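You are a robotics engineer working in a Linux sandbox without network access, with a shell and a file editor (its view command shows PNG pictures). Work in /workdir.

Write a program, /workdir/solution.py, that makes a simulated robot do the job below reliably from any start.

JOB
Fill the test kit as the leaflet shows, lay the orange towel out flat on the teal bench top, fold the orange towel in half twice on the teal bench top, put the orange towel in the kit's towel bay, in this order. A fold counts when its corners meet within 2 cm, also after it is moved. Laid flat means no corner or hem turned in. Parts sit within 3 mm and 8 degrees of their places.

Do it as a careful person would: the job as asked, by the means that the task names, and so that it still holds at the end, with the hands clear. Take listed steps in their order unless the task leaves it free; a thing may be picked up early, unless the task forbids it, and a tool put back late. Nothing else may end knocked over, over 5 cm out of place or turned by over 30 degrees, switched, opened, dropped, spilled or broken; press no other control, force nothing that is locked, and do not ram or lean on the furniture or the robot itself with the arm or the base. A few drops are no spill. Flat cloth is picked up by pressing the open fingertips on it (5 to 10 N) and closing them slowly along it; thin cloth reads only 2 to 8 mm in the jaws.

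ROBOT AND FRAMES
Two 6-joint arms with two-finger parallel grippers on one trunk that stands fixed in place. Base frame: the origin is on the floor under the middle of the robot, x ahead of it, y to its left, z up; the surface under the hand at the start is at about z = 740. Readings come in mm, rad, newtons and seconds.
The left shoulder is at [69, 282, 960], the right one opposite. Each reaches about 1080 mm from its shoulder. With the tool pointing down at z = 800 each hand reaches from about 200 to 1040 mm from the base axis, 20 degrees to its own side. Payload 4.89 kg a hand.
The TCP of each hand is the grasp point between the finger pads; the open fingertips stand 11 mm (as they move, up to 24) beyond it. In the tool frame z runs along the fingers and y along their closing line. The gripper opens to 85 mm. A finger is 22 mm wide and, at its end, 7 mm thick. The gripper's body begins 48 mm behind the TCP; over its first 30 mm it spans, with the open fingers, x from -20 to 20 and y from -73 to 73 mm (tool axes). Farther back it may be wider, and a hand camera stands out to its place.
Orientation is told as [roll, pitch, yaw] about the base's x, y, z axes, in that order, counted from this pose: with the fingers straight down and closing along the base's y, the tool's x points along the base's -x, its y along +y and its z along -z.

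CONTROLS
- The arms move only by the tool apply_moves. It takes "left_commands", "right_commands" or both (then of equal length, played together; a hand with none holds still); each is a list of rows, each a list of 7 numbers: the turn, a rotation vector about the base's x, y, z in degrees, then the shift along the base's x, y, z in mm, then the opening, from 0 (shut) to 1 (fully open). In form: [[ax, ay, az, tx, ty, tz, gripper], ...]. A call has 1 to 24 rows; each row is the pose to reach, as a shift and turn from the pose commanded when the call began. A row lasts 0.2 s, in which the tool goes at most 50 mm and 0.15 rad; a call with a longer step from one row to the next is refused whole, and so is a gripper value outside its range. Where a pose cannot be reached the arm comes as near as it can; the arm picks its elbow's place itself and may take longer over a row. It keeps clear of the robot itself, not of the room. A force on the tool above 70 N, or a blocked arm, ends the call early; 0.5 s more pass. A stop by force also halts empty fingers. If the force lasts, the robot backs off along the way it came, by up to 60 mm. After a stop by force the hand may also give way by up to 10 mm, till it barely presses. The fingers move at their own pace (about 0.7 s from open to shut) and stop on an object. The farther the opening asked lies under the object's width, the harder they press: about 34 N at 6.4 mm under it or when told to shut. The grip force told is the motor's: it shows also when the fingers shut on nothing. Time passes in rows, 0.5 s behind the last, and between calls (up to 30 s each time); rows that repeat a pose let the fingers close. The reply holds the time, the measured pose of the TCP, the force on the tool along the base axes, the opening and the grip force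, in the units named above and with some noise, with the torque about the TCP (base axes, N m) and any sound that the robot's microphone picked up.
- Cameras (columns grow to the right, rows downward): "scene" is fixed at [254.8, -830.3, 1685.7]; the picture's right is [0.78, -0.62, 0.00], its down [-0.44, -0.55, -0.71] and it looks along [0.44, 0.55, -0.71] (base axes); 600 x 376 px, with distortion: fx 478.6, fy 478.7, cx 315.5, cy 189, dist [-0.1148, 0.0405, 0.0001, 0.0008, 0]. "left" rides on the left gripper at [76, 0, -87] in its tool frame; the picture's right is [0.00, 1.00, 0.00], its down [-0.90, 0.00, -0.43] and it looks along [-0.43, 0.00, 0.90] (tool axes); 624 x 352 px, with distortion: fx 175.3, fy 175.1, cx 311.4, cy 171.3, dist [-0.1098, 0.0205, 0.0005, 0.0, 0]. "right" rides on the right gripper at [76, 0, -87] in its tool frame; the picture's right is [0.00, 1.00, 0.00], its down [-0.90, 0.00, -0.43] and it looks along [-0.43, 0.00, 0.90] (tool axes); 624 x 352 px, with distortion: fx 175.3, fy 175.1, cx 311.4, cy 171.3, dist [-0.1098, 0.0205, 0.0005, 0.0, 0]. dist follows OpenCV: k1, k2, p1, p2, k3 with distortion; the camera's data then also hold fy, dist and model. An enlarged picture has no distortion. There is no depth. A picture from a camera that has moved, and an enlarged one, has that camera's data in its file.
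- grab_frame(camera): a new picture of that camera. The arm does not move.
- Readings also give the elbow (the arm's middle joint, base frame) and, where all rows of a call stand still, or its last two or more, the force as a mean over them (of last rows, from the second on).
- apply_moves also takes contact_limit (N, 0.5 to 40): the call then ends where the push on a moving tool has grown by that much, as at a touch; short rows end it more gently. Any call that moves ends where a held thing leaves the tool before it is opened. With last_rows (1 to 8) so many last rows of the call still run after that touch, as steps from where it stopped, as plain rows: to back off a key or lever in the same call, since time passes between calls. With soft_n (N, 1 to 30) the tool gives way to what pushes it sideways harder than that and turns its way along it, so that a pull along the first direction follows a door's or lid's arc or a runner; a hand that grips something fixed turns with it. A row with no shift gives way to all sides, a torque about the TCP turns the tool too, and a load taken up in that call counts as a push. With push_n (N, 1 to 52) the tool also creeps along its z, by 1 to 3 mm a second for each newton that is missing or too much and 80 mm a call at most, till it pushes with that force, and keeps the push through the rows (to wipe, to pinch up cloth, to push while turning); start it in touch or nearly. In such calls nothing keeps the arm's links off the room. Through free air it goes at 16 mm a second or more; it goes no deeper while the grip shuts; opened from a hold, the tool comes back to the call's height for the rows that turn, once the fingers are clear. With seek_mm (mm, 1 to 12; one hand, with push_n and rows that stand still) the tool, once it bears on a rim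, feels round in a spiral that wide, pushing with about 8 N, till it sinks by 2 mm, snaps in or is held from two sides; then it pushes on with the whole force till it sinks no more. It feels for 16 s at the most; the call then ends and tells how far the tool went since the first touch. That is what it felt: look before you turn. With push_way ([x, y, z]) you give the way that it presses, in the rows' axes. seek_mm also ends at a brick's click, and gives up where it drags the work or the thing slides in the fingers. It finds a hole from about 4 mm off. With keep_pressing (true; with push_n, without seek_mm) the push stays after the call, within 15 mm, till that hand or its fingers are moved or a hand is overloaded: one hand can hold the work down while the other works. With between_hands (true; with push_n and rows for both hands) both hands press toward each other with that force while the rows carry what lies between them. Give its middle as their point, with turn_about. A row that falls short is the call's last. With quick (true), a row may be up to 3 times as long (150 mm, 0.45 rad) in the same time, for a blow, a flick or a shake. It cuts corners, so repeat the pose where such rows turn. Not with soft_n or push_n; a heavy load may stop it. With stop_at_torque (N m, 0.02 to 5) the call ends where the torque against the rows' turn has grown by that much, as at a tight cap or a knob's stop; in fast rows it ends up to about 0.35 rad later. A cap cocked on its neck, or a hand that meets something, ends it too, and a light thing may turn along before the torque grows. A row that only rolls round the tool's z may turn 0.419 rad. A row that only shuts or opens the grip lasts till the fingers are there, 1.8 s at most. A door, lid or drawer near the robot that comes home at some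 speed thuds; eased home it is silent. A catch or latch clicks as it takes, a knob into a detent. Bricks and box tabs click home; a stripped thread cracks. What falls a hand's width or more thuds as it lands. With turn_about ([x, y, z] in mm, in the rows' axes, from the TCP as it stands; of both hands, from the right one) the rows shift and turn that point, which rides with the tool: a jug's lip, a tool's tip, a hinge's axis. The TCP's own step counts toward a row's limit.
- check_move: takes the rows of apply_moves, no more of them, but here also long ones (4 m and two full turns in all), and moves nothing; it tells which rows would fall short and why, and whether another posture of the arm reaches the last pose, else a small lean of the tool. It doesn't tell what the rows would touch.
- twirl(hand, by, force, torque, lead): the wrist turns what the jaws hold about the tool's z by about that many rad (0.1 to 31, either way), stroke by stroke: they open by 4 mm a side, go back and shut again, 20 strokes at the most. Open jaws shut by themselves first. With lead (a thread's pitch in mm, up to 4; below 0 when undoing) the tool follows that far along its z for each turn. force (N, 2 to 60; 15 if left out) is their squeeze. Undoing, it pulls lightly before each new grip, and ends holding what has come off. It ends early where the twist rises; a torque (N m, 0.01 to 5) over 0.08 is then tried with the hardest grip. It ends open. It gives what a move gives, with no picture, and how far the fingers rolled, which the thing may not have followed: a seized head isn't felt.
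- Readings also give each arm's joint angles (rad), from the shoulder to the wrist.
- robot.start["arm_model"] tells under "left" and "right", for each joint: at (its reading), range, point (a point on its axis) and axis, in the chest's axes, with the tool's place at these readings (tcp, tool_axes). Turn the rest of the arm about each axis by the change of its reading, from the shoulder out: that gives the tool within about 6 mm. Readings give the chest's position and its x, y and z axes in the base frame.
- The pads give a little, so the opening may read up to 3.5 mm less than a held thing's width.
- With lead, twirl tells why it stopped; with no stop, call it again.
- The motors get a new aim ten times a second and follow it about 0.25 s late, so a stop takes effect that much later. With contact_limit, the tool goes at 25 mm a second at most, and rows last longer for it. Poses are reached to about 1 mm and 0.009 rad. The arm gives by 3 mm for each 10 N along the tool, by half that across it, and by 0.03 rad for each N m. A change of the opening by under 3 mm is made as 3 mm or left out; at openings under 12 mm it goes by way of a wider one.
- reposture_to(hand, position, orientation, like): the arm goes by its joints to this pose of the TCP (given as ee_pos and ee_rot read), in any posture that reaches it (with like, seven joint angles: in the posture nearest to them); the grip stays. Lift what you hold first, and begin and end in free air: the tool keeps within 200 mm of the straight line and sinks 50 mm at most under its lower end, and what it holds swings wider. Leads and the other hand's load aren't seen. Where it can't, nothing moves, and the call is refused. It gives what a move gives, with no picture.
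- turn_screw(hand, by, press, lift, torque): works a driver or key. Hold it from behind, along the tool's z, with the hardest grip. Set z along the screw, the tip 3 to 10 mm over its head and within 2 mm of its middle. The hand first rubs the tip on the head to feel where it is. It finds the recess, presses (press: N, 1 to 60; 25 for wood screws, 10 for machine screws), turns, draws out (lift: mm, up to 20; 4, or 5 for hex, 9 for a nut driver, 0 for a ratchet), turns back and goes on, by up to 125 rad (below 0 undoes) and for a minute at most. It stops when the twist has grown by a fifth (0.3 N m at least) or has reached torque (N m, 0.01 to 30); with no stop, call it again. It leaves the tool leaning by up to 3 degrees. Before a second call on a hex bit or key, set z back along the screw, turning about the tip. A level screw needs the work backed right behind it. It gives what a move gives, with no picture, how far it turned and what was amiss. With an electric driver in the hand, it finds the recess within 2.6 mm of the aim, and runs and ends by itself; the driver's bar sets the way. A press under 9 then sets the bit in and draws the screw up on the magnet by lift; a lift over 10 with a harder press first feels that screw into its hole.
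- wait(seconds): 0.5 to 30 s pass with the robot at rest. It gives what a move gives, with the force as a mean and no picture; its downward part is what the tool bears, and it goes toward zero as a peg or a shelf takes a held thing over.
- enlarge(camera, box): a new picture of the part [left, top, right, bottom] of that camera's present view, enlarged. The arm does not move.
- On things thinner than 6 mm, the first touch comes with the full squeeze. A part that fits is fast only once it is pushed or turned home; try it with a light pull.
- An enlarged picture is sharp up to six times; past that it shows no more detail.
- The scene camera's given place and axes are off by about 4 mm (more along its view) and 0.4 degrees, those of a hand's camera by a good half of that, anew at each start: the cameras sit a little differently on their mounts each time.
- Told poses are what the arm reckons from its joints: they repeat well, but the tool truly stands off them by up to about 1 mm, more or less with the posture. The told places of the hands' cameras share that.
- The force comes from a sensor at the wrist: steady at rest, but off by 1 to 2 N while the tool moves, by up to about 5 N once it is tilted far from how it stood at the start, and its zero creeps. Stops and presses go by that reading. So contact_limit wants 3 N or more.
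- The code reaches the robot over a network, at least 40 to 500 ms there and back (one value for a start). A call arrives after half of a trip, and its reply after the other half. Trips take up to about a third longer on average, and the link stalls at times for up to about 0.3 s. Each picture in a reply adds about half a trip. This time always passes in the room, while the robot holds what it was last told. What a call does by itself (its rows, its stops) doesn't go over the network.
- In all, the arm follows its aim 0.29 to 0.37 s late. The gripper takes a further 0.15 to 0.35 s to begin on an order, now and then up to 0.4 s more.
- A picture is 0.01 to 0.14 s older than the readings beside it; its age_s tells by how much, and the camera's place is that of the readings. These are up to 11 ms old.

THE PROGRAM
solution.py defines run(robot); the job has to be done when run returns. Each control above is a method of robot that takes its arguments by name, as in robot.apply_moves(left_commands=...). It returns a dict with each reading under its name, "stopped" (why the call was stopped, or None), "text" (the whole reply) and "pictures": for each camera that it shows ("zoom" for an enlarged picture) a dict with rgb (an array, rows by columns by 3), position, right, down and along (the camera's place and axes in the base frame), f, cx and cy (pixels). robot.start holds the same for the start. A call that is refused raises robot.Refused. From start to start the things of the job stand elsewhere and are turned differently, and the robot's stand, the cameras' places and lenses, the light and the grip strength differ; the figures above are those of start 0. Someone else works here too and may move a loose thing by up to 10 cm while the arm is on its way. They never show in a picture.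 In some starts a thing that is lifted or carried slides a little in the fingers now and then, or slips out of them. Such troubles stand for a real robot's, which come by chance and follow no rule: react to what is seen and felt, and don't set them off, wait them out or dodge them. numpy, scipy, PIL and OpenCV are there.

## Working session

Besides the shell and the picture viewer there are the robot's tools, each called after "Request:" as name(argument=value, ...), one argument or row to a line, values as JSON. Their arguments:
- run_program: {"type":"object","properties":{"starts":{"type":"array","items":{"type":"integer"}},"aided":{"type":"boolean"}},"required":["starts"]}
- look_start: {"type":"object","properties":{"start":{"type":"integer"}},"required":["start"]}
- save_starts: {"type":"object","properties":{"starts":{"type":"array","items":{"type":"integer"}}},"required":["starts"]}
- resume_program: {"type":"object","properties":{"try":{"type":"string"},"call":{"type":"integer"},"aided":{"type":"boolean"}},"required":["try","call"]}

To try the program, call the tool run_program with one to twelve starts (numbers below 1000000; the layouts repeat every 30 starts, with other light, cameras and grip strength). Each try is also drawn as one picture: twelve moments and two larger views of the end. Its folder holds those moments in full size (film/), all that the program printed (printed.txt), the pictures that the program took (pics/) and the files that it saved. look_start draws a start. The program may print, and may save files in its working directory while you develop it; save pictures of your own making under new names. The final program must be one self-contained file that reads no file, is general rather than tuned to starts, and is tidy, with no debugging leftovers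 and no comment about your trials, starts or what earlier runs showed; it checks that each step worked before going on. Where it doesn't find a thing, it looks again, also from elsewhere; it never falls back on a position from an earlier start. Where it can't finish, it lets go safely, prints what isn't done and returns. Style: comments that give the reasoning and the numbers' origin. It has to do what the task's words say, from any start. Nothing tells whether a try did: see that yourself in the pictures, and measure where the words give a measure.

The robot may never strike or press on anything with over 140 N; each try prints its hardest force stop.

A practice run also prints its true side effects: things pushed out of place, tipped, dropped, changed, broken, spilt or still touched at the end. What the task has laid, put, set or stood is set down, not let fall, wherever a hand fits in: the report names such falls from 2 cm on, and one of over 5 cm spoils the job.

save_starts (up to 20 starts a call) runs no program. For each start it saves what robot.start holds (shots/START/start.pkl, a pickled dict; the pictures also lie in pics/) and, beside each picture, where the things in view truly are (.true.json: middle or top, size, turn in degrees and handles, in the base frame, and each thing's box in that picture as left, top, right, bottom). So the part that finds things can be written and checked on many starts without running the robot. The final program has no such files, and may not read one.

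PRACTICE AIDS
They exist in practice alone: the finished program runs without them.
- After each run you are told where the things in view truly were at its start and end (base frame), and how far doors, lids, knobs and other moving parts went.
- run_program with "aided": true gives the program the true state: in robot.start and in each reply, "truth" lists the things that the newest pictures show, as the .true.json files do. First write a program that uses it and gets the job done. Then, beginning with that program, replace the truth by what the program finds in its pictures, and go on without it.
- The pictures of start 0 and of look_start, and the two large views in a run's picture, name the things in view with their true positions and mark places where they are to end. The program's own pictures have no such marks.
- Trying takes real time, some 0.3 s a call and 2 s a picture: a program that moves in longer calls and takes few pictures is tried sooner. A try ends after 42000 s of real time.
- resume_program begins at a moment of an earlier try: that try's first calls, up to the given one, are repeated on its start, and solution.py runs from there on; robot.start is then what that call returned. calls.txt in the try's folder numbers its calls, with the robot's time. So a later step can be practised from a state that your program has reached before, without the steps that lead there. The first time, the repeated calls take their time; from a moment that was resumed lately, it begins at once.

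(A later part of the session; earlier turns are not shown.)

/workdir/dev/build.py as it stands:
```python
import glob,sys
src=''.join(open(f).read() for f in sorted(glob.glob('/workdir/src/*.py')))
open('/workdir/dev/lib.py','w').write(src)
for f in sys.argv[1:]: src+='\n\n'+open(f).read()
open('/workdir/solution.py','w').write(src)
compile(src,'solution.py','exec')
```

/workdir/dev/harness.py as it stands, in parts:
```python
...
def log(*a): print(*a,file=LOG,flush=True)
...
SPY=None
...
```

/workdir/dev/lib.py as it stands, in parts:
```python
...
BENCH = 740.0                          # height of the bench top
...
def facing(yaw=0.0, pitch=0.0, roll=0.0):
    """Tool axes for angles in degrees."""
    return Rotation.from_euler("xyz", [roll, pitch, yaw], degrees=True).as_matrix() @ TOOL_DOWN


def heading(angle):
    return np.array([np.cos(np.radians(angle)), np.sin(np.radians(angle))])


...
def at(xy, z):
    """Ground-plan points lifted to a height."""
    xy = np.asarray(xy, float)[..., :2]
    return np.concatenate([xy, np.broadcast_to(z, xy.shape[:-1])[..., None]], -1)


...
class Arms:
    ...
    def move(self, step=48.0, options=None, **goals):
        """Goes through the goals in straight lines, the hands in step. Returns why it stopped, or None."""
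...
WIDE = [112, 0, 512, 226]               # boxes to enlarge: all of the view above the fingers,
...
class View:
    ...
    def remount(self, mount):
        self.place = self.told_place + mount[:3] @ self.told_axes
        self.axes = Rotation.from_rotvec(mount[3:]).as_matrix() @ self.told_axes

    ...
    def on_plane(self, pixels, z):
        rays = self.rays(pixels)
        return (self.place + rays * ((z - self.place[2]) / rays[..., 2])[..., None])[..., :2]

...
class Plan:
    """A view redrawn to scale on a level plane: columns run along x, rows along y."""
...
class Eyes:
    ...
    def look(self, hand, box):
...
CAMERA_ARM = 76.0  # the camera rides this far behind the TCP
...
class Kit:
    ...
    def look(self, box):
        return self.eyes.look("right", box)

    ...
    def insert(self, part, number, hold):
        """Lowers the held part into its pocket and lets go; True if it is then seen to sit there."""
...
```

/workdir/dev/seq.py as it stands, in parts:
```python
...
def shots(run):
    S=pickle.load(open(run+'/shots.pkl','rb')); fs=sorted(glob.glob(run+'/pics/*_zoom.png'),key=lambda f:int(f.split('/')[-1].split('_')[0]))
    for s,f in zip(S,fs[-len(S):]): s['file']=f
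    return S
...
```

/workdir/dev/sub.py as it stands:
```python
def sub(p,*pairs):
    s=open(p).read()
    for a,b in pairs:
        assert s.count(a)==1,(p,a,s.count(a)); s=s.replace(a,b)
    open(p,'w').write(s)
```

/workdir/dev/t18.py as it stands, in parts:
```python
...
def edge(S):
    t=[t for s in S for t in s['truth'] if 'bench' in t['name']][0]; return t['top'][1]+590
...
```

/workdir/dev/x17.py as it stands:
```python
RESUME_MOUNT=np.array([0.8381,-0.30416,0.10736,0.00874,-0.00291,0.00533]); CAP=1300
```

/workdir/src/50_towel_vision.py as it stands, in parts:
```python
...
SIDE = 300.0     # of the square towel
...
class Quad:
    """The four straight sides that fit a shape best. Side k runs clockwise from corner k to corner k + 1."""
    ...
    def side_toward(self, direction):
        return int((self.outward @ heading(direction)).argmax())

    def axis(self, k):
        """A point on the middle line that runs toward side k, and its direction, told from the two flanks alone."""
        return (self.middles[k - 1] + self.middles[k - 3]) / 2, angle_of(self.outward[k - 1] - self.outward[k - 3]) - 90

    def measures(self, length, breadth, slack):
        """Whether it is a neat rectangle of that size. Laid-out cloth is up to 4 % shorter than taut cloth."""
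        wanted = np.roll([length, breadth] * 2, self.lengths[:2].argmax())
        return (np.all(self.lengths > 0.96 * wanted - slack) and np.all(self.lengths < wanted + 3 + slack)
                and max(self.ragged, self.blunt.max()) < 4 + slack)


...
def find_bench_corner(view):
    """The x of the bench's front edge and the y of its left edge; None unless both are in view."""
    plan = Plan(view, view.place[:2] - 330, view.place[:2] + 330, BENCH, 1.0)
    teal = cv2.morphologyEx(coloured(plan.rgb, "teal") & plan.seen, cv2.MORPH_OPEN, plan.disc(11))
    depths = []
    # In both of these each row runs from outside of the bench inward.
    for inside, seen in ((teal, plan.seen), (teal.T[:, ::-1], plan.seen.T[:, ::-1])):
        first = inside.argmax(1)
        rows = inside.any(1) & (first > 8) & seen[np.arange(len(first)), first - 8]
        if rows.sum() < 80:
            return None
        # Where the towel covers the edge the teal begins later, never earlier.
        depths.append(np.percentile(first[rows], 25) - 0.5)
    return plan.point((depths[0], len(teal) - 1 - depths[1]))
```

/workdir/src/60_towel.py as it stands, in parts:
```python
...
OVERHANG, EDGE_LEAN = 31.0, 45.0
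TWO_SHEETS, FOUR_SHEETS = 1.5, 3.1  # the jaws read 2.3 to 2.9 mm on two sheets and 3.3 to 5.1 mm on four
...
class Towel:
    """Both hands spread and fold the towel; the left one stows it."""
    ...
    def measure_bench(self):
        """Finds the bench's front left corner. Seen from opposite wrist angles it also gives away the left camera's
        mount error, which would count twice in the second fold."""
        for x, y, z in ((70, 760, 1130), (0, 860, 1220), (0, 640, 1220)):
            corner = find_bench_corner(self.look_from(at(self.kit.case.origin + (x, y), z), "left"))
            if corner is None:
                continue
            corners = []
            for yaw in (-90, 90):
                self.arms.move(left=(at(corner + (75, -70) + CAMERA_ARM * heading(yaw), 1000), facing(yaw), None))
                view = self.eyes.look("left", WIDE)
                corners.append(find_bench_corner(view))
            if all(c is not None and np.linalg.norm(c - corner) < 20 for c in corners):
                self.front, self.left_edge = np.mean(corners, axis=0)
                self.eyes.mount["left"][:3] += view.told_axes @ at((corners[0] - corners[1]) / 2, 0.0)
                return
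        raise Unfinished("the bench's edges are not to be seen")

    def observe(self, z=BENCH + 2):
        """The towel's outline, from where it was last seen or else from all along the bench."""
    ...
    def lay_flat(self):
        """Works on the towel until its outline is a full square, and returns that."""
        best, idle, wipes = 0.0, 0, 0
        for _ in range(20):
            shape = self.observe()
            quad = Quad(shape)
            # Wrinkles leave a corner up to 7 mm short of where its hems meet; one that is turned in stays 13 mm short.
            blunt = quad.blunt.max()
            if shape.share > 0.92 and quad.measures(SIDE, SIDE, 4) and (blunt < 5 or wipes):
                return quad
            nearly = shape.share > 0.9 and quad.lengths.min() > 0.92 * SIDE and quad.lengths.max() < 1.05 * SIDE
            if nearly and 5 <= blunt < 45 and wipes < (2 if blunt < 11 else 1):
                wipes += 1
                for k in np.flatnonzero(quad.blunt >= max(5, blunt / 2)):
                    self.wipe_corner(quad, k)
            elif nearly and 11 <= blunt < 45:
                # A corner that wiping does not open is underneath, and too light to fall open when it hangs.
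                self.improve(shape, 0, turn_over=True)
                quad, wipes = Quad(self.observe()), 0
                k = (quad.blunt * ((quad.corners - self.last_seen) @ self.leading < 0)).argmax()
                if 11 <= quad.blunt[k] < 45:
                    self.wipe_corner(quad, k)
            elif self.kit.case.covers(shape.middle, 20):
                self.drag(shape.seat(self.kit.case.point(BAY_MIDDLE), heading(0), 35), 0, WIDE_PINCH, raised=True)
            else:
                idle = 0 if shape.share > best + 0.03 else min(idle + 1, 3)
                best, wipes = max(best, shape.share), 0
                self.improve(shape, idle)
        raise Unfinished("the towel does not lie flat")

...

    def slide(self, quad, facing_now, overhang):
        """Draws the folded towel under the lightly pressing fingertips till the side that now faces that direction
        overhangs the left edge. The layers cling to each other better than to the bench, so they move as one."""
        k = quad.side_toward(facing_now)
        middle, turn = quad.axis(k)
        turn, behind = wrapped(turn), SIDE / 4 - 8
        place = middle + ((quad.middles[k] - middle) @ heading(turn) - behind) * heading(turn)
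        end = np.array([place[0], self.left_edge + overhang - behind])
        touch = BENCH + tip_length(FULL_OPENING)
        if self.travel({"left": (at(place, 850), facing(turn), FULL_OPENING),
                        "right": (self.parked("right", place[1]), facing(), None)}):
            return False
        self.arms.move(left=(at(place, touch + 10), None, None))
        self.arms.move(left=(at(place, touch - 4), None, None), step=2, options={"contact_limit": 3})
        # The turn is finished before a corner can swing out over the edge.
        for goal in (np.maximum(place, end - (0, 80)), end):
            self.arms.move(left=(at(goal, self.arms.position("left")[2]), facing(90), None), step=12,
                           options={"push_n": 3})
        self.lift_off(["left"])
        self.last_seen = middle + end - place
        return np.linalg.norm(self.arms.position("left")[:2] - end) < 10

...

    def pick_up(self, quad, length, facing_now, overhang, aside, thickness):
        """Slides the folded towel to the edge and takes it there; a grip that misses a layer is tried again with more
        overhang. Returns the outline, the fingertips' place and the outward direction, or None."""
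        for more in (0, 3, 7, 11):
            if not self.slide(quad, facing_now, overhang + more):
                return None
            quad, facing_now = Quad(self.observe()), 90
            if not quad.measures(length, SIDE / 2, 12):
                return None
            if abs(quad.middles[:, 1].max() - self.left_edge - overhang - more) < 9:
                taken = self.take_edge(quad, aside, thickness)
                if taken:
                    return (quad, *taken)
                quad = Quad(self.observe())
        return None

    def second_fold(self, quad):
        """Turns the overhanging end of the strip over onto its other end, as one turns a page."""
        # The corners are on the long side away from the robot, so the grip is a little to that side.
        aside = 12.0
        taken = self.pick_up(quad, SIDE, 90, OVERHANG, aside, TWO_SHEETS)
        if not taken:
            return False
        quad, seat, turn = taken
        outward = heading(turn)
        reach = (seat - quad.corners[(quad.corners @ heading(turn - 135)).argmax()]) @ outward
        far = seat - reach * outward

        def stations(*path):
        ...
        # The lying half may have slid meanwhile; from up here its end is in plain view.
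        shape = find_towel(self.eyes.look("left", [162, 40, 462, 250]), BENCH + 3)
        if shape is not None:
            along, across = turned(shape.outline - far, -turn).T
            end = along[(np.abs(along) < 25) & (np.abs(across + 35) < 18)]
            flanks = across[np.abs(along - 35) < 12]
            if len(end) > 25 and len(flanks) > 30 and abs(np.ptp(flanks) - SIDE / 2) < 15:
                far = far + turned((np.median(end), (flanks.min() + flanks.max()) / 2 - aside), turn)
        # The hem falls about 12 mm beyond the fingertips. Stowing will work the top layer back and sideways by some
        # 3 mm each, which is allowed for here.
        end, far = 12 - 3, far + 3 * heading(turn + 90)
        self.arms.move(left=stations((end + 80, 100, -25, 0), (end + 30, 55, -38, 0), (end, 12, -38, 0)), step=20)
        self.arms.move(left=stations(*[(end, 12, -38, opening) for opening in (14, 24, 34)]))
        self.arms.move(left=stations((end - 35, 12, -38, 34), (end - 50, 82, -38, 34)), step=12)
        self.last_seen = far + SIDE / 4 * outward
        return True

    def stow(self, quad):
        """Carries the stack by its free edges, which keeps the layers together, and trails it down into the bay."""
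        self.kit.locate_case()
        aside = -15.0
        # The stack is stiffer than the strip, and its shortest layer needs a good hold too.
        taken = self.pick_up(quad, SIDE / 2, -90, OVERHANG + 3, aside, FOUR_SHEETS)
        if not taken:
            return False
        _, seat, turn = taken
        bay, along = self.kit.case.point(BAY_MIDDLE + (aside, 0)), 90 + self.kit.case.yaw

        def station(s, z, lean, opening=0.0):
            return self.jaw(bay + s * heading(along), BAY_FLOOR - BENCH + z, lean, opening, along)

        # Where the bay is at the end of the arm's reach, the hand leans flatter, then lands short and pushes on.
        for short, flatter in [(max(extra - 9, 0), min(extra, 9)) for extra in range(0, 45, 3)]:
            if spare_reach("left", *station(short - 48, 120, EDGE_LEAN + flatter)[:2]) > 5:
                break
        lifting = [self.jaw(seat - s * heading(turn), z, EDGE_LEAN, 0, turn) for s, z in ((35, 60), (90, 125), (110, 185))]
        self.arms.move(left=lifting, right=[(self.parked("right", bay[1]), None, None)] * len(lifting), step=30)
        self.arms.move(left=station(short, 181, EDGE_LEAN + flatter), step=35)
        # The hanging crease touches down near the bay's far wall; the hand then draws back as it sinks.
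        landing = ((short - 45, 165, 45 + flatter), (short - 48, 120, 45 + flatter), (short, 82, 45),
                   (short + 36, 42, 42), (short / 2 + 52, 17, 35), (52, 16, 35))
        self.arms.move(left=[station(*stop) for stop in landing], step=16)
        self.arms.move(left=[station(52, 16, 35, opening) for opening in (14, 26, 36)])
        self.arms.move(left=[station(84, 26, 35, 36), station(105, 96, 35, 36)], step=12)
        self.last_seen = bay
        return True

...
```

View /workdir/out/a.png

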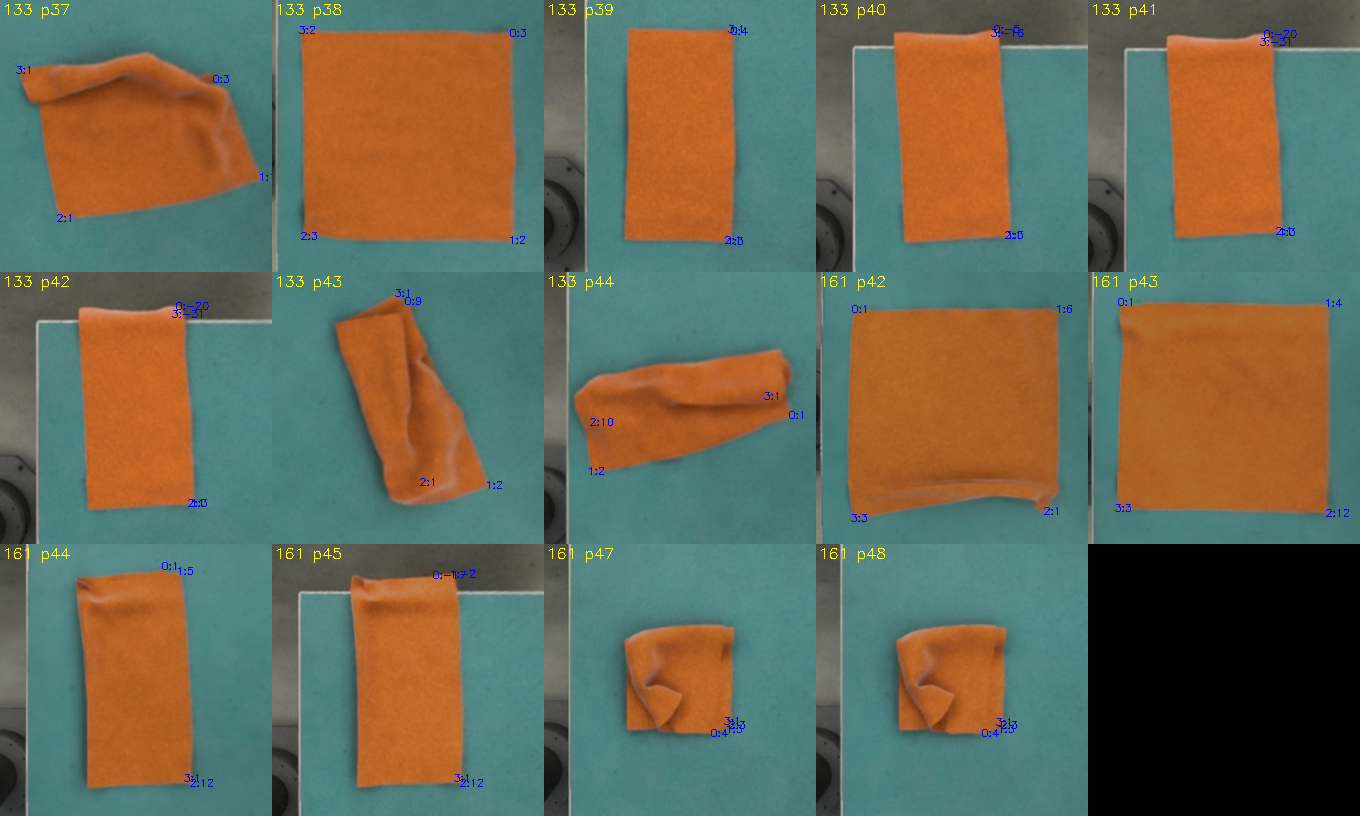

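```bash
cd /workdir; python3 dev/t20.py 025,027 flat first_fold | paste -sd' ' | fold -w 220; cat dev/mock2.py | head -80
```

```text
flat  101 p38 0.953 [295, 289, 289, 295] b4 r4 g2 1.0  72 p41 0.963 [298, 290, 292, 293] b4 r5 g5 1.0  73 p38 0.952 [295, 288, 292, 292] b3 r3 g2 0.99  73 p46 0.966 [291, 297, 295, 293] b3 r3 g2 0.99  74 p42 0.940 [288, 
287, 291, 295] b4 r2 g2 0.99  74 p52 0.964 [293, 294, 294, 295] b3 r2 g5 1.0  75 p41 0.949 [296, 291, 287, 292] b4 r6 g2 1.0  75 p48 0.961 [294, 294, 292, 292] b4 r3 g13 1.0  76 p37 0.951 [292, 292, 296, 288] b4 r2 g3 0.
99  77 p42 0.964 [293, 294, 296, 293] b4 r4 g2 1.0  77 p53 0.954 [292, 288, 292, 295] b4 r6 g1 0.99  78 p41 0.951 [290, 293, 292, 290] b3 r3 g3 1.0  78 p46 0.951 [294, 294, 287, 290] b4 r3 g3 0.99  79 p39 0.958 [290, 289
, 296, 295] b3 r3 g4 1.0  79 p46 0.953 [292, 292, 290, 293] b3 r3 g3 0.99  79 p55 0.953 [291, 292, 296, 291] b6 r5 g4 0.99  80 p42 0.962 [294, 293, 294, 293] b4 r4 g2 1.0  83 p41 0.961 [293, 294, 292, 293] b4 r4 g2 0.99 
 94 p42 0.951 [295, 291, 288, 293] b4 r4 g4 1.0  120 p39 0.956 [288, 294, 294, 294] b4 r3 g8 1.0  121 p49 0.951 [293, 294, 291, 289] b5 r3 g2 1.0  123 p40 0.948 [294, 293, 290, 291] b5 r4 g10 0.99  125 p38 0.964 [297, 29
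2, 291, 294] b3 r4 g5 0.99  126 p42 0.955 [296, 293, 293, 287] b4 r4 g4 0.99  127 p43 0.960 [290, 290, 295, 297] b3 r3 g2 0.99  128 p44 0.967 [297, 295, 290, 294] b3 r4 g5 1.0  129 p54 0.959 [291, 290, 295, 294] b1 r2 g4
 1.0  130 p38 0.961 [290, 290, 294, 297] b5 r4 g2 0.99  131 p64 0.957 [287, 295, 297, 291] b4 r3 g1 1.0  135 p38 0.948 [292, 286, 291, 297] b4 r5 g1 0.99 first_fold  101 p39 0.486 [300, 142, 297, 148] b8 r2 g11   72 p42 
0.490 [297, 146, 294, 148] b5 r2 g9   73 p39 0.495 [150, 295, 148, 297] b4 r2 g6   73 p47 0.500 [295, 150, 299, 150] b3 r2 g6   74 p43 0.486 [148, 292, 147, 294] b6 r2 g5   74 p53 0.491 [297, 149, 296, 147] b10 r6 g9   7
5 p42 0.486 [147, 293, 146, 297] b3 r2 g7   75 p49 0.494 [147, 298, 148, 296] b6 r2 g16   76 p38 0.497 [299, 150, 296, 147] b6 r3 g8   77 p43 0.477 [289, 147, 294, 144] b3 r2 g7   77 p54 0.481 [147, 296, 146, 290] b5 r2 
g8   78 p42 0.482 [147, 299, 144, 293] b9 r6 g7   78 p47 0.479 [146, 293, 145, 295] b11 r3 g8   79 p40 0.485 [296, 146, 294, 146] b5 r2 g9   79 p47 0.486 [294, 147, 294, 147] b5 r3 g5   79 p56 0.482 [294, 145, 295, 146] 
b6 r5 g9   80 p43 0.493 [149, 294, 148, 297] b4 r2 g6   83 p42 0.495 [297, 147, 296, 149] b3 r3 g8   94 p43 0.494 [297, 146, 299, 149] b2 r4 g8   120 p40 0.480 [148, 294, 143, 292] b6 r4 g12   121 p50 0.496 [298, 149, 29
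8, 147] b5 r5 g7   123 p41 0.494 [148, 292, 149, 298] b2 r2 g7   125 p39 0.501 [150, 300, 148, 297] b5 r3 g6   126 p43 0.486 [294, 146, 295, 147] b5 r4 g6   127 p44 0.494 [296, 148, 298, 148] b4 r2 g8   128 p45 0.490 [14
6, 297, 148, 299] b13 r9 g8   129 p55 0.494 [297, 147, 298, 148] b2 r1 g9   130 p39 0.496 [150, 298, 147, 296] b4 r3 g9   131 p65 0.489 [146, 297, 149, 297] b14 r9 g7   135 p39 0.490 [293, 145, 296, 150] b2 r3 g6 
"""kinematic mock: python3 dev/mock.py  (runs solution.py in /tmp/mock)"""
import os,sys,runpy,numpy as np,cv2,pickle
from scipy.spatial.transform import Rotation as R
D=np.diag([-1.,1,-1])
class Refused(Exception): pass
class Mock:
    Refused=Refused
    def __init__(s,states,start=3):
        s.start=pickle.load(open(f'/workdir/shots/{start}/start.pkl','rb')); s.t=0; s.states=states; s.k=0
        s.p={h:np.array(s.start[h+'_ee_pos'],float) for h in('left','right')}; s.a={h:D.copy() for h in s.p}; s.w={h:85. for h in s.p}; s.held=False
    def rep(s,st=None):
        r={'t':round(s.t,1),'stopped':st,'text':''}
        for h in s.p:
            r[h+'_ee_pos']=s.p[h].round(1).tolist(); r[h+'_ee_rot']=R.from_matrix(s.a[h]@D.T).as_euler('xyz').tolist(); r[h+'_force']=[0,0,0]; r[h+'_torque']=[0,0,0]
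            r[h+'_grip_width']=max(s.w[h],6.0); r[h+'_grip_force']=30 if s.w[h]<3 else 0
        return r
    def apply_moves(s,**k):
        st=None; n=set()
        for h in s.p:
            rows=k.get(h+'_commands')
            if rows is None: continue
            rows=np.array(rows,float); n.add(len(rows)); assert 1<=len(rows)<=24 and len(n)==1 and np.isfinite(rows).all()
            prev=np.zeros(7)
            for r in rows:
                turn=(R.from_rotvec(r[:3],degrees=True)*R.from_rotvec(prev[:3],degrees=True).inv()).magnitude(); d=np.linalg.norm(r[3:6]-prev[3:6])
                if d>50 or turn>(0.419 if d==0 else 0.15): raise Refused(f'{h} {d} {turn}')
                prev=r
            s.p[h]=s.p[h]+prev[3:6]; s.a[h]=R.from_rotvec(prev[:3],degrees=True).as_matrix()@s.a[h]; s.w[h]=prev[6]*85
            if 'push_n' in k: s.p[h][2]=764
            if s.p[h][2]<750: print('LOW',h,s.p[h])
        held=min(s.w.values())<2
        pass
        if (s.held and not held) or k.get('contact_limit')==3: s.k=min(s.k+1,len(s.states)-1)
        s.held=held; s.t+=0.2*n.pop()+0.7
        return s.rep(st)
    def wait(s,seconds): return s.rep()
    def enlarge(s,camera,box):
        A=s.a[camera]; o=s.p[camera]+A@[76,0,-87]; ax=np.array([[0,1,0],[-.903,0,-.43],[-.43,0,.903]])@A.T
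        z=624/(box[2]-box[0]); f=175.3*z; cx=(311.4-box[0])*z; cy=(171.3-box[1])*z; H=int((box[3]-box[1])*z)
        u,v=np.meshgrid(np.arange(624),np.arange(H)); rays=np.stack([(u-cx)/f,(v-cy)/f,np.ones(u.shape)],-1)@ax
        P=(o+rays*((742-o[2])/np.minimum(rays[...,2],-1e-3))[...,None])[...,:2].astype(np.float32)
        world=np.full((1600,1400,3),120,np.uint8); world[800-560:800+623,306:1000]=(78,130,128)
        poly=np.array(s.states[s.k],float); cv2.fillPoly(world,[(poly+(0,800)).astype(np.int32)],(205,100,30))
        im=cv2.remap(world,P[...,0],P[...,1]+800,cv2.INTER_LINEAR)
        tr=[{'name':'orange towel','own_corners':np.c_[poly[[0]*4],[741]*4].tolist(),'lies_open':1,'top_z':742}]
        return {'truth':tr,'pictures':{'zoom':dict(rgb=im,position=o,right=ax[0],down=ax[1],along=ax[2],f=f,cx=cx,cy=cy)}}
box=lambda a,b,c,d:[(a,c),(b,c),(b,d),(a,d)]
STATES=[box(345,640,-175,120),box(370,520,220,518),box(370,520,356,654),box(370,520,360,510),box(370,520,508,658),box(600,750,-520,-370)]
os.makedirs('/tmp/mock',exist_ok=True); os.chdir('/tmp/mock')
for start in map(int,sys.argv[1:] or [3]):
    g=runpy.run_path('/workdir/solution.py'); g=g['run'].__globals__
    def cal(self,*a,**k): self.case=g['Case']((536.5,-445),0)
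    g['Kit'].calibrate=cal; g['Kit'].fill=cal; g['Kit'].locate_case=cal; g['Kit'].check=lambda s:None
    m=Mock(STATES,start); g['run'](m); print('mock time',round(m.t),'state',m.k)
    if os.path.exists('log.txt'): os.system('grep -A14 Traceback log.txt')
```

```bash
cd /workdir; python3 - <<'E'
import sys; sys.path.insert(0,'dev')
from sub import sub
sub('src/60_towel.py',
('''        """Finds the bench's front left corner. Seen from opposite wrist angles it also gives away the left camera's
        mount error, which would count twice in the second fold."""
''','''        """Finds the bench's front left corner. Seen from two places and from opposite wrist angles it also gives away
        the shift of the left camera on its mount, which would count twice in the second fold."""
        def errors(q):
            for view in views:
                view.remount(np.array([*q[2:], 0, 0, 0]))
            return np.concatenate([view.on_plane(pixel, BENCH) - q[:2] for view, pixel in zip(views, pixels)])

'''),
('''            corners = []
            for yaw in (-90, 90):
                self.arms.move(left=(at(corner + (75, -70) + CAMERA_ARM * heading(yaw), 1000), facing(yaw), None))
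                view = self.eyes.look("left", WIDE)
                corners.append(find_bench_corner(view))
            if all(c is not None and np.linalg.norm(c - corner) < 20 for c in corners):
                self.front, self.left_edge = np.mean(corners, axis=0)
                self.eyes.mount["left"][:3] += view.told_axes @ at((corners[0] - corners[1]) / 2, 0.0)
                return
''','''            views = []
            for offset, yaw in (((175, -45), -90), ((45, -45), -90), ((45, -45), 90)):
                self.arms.move(left=(at(corner + offset + CAMERA_ARM * heading(yaw), 900), facing(yaw), None))
                views.append(self.eyes.look("left", WIDE))
            corners = [find_bench_corner(view) for view in views]
            if all(c is not None and np.linalg.norm(c - corner) < 20 for c in corners):
                pixels = [view.pixels(at(c, BENCH)) for view, c in zip(views, corners)]
                fit = least_squares(errors, [*corner, 0, 0, 0]).x
                self.front, self.left_edge, *self.eyes.mount["left"][:3] = fit
                return
'''),
('''        for _ in range(20):
            shape = self.observe()
''','''        for attempt in range(20):
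            shape = self.observe()
'''),
('''            if shape.share > 0.92 and quad.measures(SIDE, SIDE, 4) and (blunt < 5 or wipes):
''','''            # Smooth cloth covers 94 to 97 % of the taut square. A ripple is put up with only if it keeps coming back.
            smooth = shape.share > (0.938 if attempt < 8 else 0.92)
            if smooth and quad.measures(SIDE, SIDE, 4) and (blunt < 5 or wipes):
'''),
('''    def slide(self, quad, facing_now, overhang):
        """Draws the folded towel under the lightly pressing fingertips till the side that now faces that direction
        overhangs the left edge. The layers cling to each other better than to the bench, so they move as one."""
''','''    def slide(self, quad, length, facing_now, overhang):
        """Draws the folded towel under the lightly pressing fingertips till the side that now faces that direction
        overhangs the left edge. The layers cling to each other better than to the bench, so they move as one."""
'''),
('''        place = middle + ((quad.middles[k] - middle) @ heading(turn) - behind) * heading(turn)
''','''        place = middle + ((quad.middles[k - 2] - middle) @ heading(turn) + length - behind) * heading(turn)
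'''),
('''    def pick_up(self, quad, length, facing_now, overhang, aside, thickness):
        """Slides the folded towel to the edge and takes it there; a grip that misses a layer is tried again with more
        overhang. Returns the outline, the fingertips' place and the outward direction, or None."""
        for more in (0, 3, 7, 11):
            if not self.slide(quad, facing_now, overhang + more):
                return None
            quad, facing_now = Quad(self.observe()), 90
            if not quad.measures(length, SIDE / 2, 12):
                return None
            if abs(quad.middles[:, 1].max() - self.left_edge - overhang - more) < 9:
''','''    def pick_up(self, quad, facing_now, overhang, aside, thickness):
        """Slides the folded towel to the edge and takes it there; a grip that misses a layer is tried again with more
        overhang. Returns the outline, the fingertips' place and the outward direction, or None."""
        length = quad.length_toward(facing_now)
        for more in (0, 3, 7, 11):
            if not self.slide(quad, length, facing_now, overhang + more):
                return None
            quad, facing_now = Quad(self.observe()), 90
            if not quad.measures(max(length, SIDE / 2), SIDE / 2, 14):
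                return None
            # The end that juts out droops and looks short, so the overhang is told from the other end.
            if abs(quad.middles[:, 1].min() + length - self.left_edge - overhang - more) < 9:
'''),
("taken = self.pick_up(quad, SIDE, 90, OVERHANG, aside, TWO_SHEETS)","taken = self.pick_up(quad, 90, OVERHANG, aside, TWO_SHEETS)"),
("        aside = 12.0\n","        aside, length = 12.0, quad.length_toward(90)\n"),
("taken = self.pick_up(quad, SIDE / 2, -90, OVERHANG + 3, aside, FOUR_SHEETS)","taken = self.pick_up(quad, -90, OVERHANG + 3, aside, FOUR_SHEETS)"),
('''        # The hem falls about 12 mm beyond the fingertips. Stowing will work the top layer back and sideways by some
        # 3 mm each, which is allowed for here.
        end, far = 12 - 3, far + 3 * heading(turn + 90)
''','''        # The hem falls beyond the fingertips by as much as it stands in the jaws, less 4 mm that the lying half is
        # pushed on. Stowing will work the top layers back by 2 mm and sideways by 3, which is allowed for here.
        bite = np.clip(length - (seat - far) @ outward, 14, 28)
        end, far = bite - 4 - 2, far + 3 * heading(turn + 90)
'''))
sub('src/50_towel_vision.py',
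('''    def axis(self, k):
''','''    def length_toward(self, direction):
        k = self.side_toward(direction)
        return (self.lengths[k - 1] + self.lengths[k - 3]) / 2

    def axis(self, k):
'''),
('''    plan = Plan(view, view.place[:2] - 330, view.place[:2] + 330, BENCH, 1.0)
''','''    plan = Plan(view, view.place[:2] - 330, view.place[:2] + 330, BENCH, 0.5)
'''),
('''        rows = inside.any(1) & (first > 8) & seen[np.arange(len(first)), first - 8]
        if rows.sum() < 80:
''','''        rows = inside.any(1) & (first > 16) & seen[np.arange(len(first)), first - 16]
        if rows.sum() * plan.grain < 80:
'''))
E
cat >> dev/x13.py <<'E'
def bench_hook():
    mb=Towel.measure_bench
    def g(self):
        mb(self); t=[t for t in SPY.truth if 'bench' in t['name']]
        log('bench',round(self.front,1),round(self.left_edge,1),t and t[0]['top'],self.eyes.mount['left'].round(1))
    Towel.measure_bench=g
bench_hook()
E
python3 dev/build.py dev/harness.py dev/x13.py dev/x17.py; time python3 dev/mock2.py | tail -3; grep "^bench" /tmp/mock/log.txt;  python3 dev/mock3.py | tail -2 | cut -c1-200
```

```text
Done: the kit is full, and the towel lies folded in its bay.
kit0@2 0.97b1[g0] F1 0.50[g0] P 0.50[g0] F2 0.25[g0] P 0.25[g0] ST 0.24[g0]
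mock time 147 state 5
bench 305.5 622.4 [] [ 0.  -0.7  1.7  0.   0.   0. ]
kit0@2 0.95b27 W 0.96b27 FLIP 0.95b26 W 0.95b26 W 0.95b27 FLIP 0.95b26 W 0.95b26 W 0.95b27 FLIP 0.95b26 W 0.95b26 W 0.95b26 FLIP 0.95b26 W 0.95b26 W 0.95b27 FLIP 0.96b26 W 0.95b26 W 0.95b26 FLIP 0.96b
mock time 506 state 0
real	0m7.311s
user	0m6.384s
sys	0m0.884s
```

```bash
cd /workdir; python3 - <<'E'
import sys; sys.path.insert(0,'dev')
from sub import sub
sub('src/60_towel.py',("((175, -45), -90)","((200, -45), -90)"))
sub('src/50_towel_vision.py',
('''        depths.append(np.percentile(first[rows], 25) - 0.5)
''','''        first = first[rows]
        depths.append(first[np.abs(first - np.sort(first)[len(first) // 4]) <= 4].mean() - 0.5)
'''))
E
python3 dev/build.py dev/harness.py dev/x13.py dev/x17.py; time python3 dev/mock2.py | tail -3; grep "^bench" /tmp/mock/log.txt
cat > dev/t28.py <<'E'
import sys; sys.path.insert(0,'/workdir/dev')
from t18 import *
for r in sorted(glob.glob('/workdir/runs/029_start*')):
    S=shots(r); B=[t for s in S for t in s['truth'] if 'bench' in t['name']][0]['top']
    t=time.time(); print(r[-3:],[(find_bench_corner(view(s))-(B[0]-340,B[1]+590)).round(1).tolist() for s in S if s['tag']=='measure_bench'],round(time.time()-t,2))
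E
python3 dev/t28.py
```

```text
Done: the kit is full, and the towel lies folded in its bay.
kit0@2 0.97b1[g0] F1 0.50[g0] P 0.50[g0] F2 0.25[g0] P 0.25[g0] ST 0.24[g0]
mock time 147 state 5
bench 305.4 622.6 [] [ 0.  -0.6  1.5  0.   0.   0. ]
122 [[-5.3, 5.2], [-5.9, 6.0], [-6.1, 6.4]] 1.28
123 [[-3.7, 5.9], [-4.8, 5.9], [-5.2, 6.3]] 1.19
124 [[-4.9, 4.6], [-4.1, 6.4], [-4.8, 6.2]] 1.17
132 [[-5.5, 3.7], [-5.4, 4.6], [-5.7, 4.5]] 1.25
133 [[-4.3, 3.4], [-4.5, 5.4], [-4.6, 5.3]] 1.14
135 [[-3.3, 3.4], [-4.3, 4.8], [-3.8, 4.9]] 1.15
136 [[-2.4, 2.8], [-3.7, 4.4], [-3.6, 4.8]] 1.08
137 [[-4.9, 3.6], [-5.7, 4.5], [-5.2, 4.1]] 1.16
139 [[-2.9, 1.8], [-3.4, 3.8], [-3.5, 3.8]] 1.24
143 [[-3.7, 2.0], [-3.7, 4.5], [-3.4, 4.3]] 1.25
147 [[-3.9, 0.8], [-4.1, 2.9], [-3.6, 2.5]] 1.12
161 [[-4.0, 3.7], [-4.4, 5.5], [-4.4, 4.7]] 1.25
real	0m7.056s
user	0m6.315s
sys	0m0.962s
```

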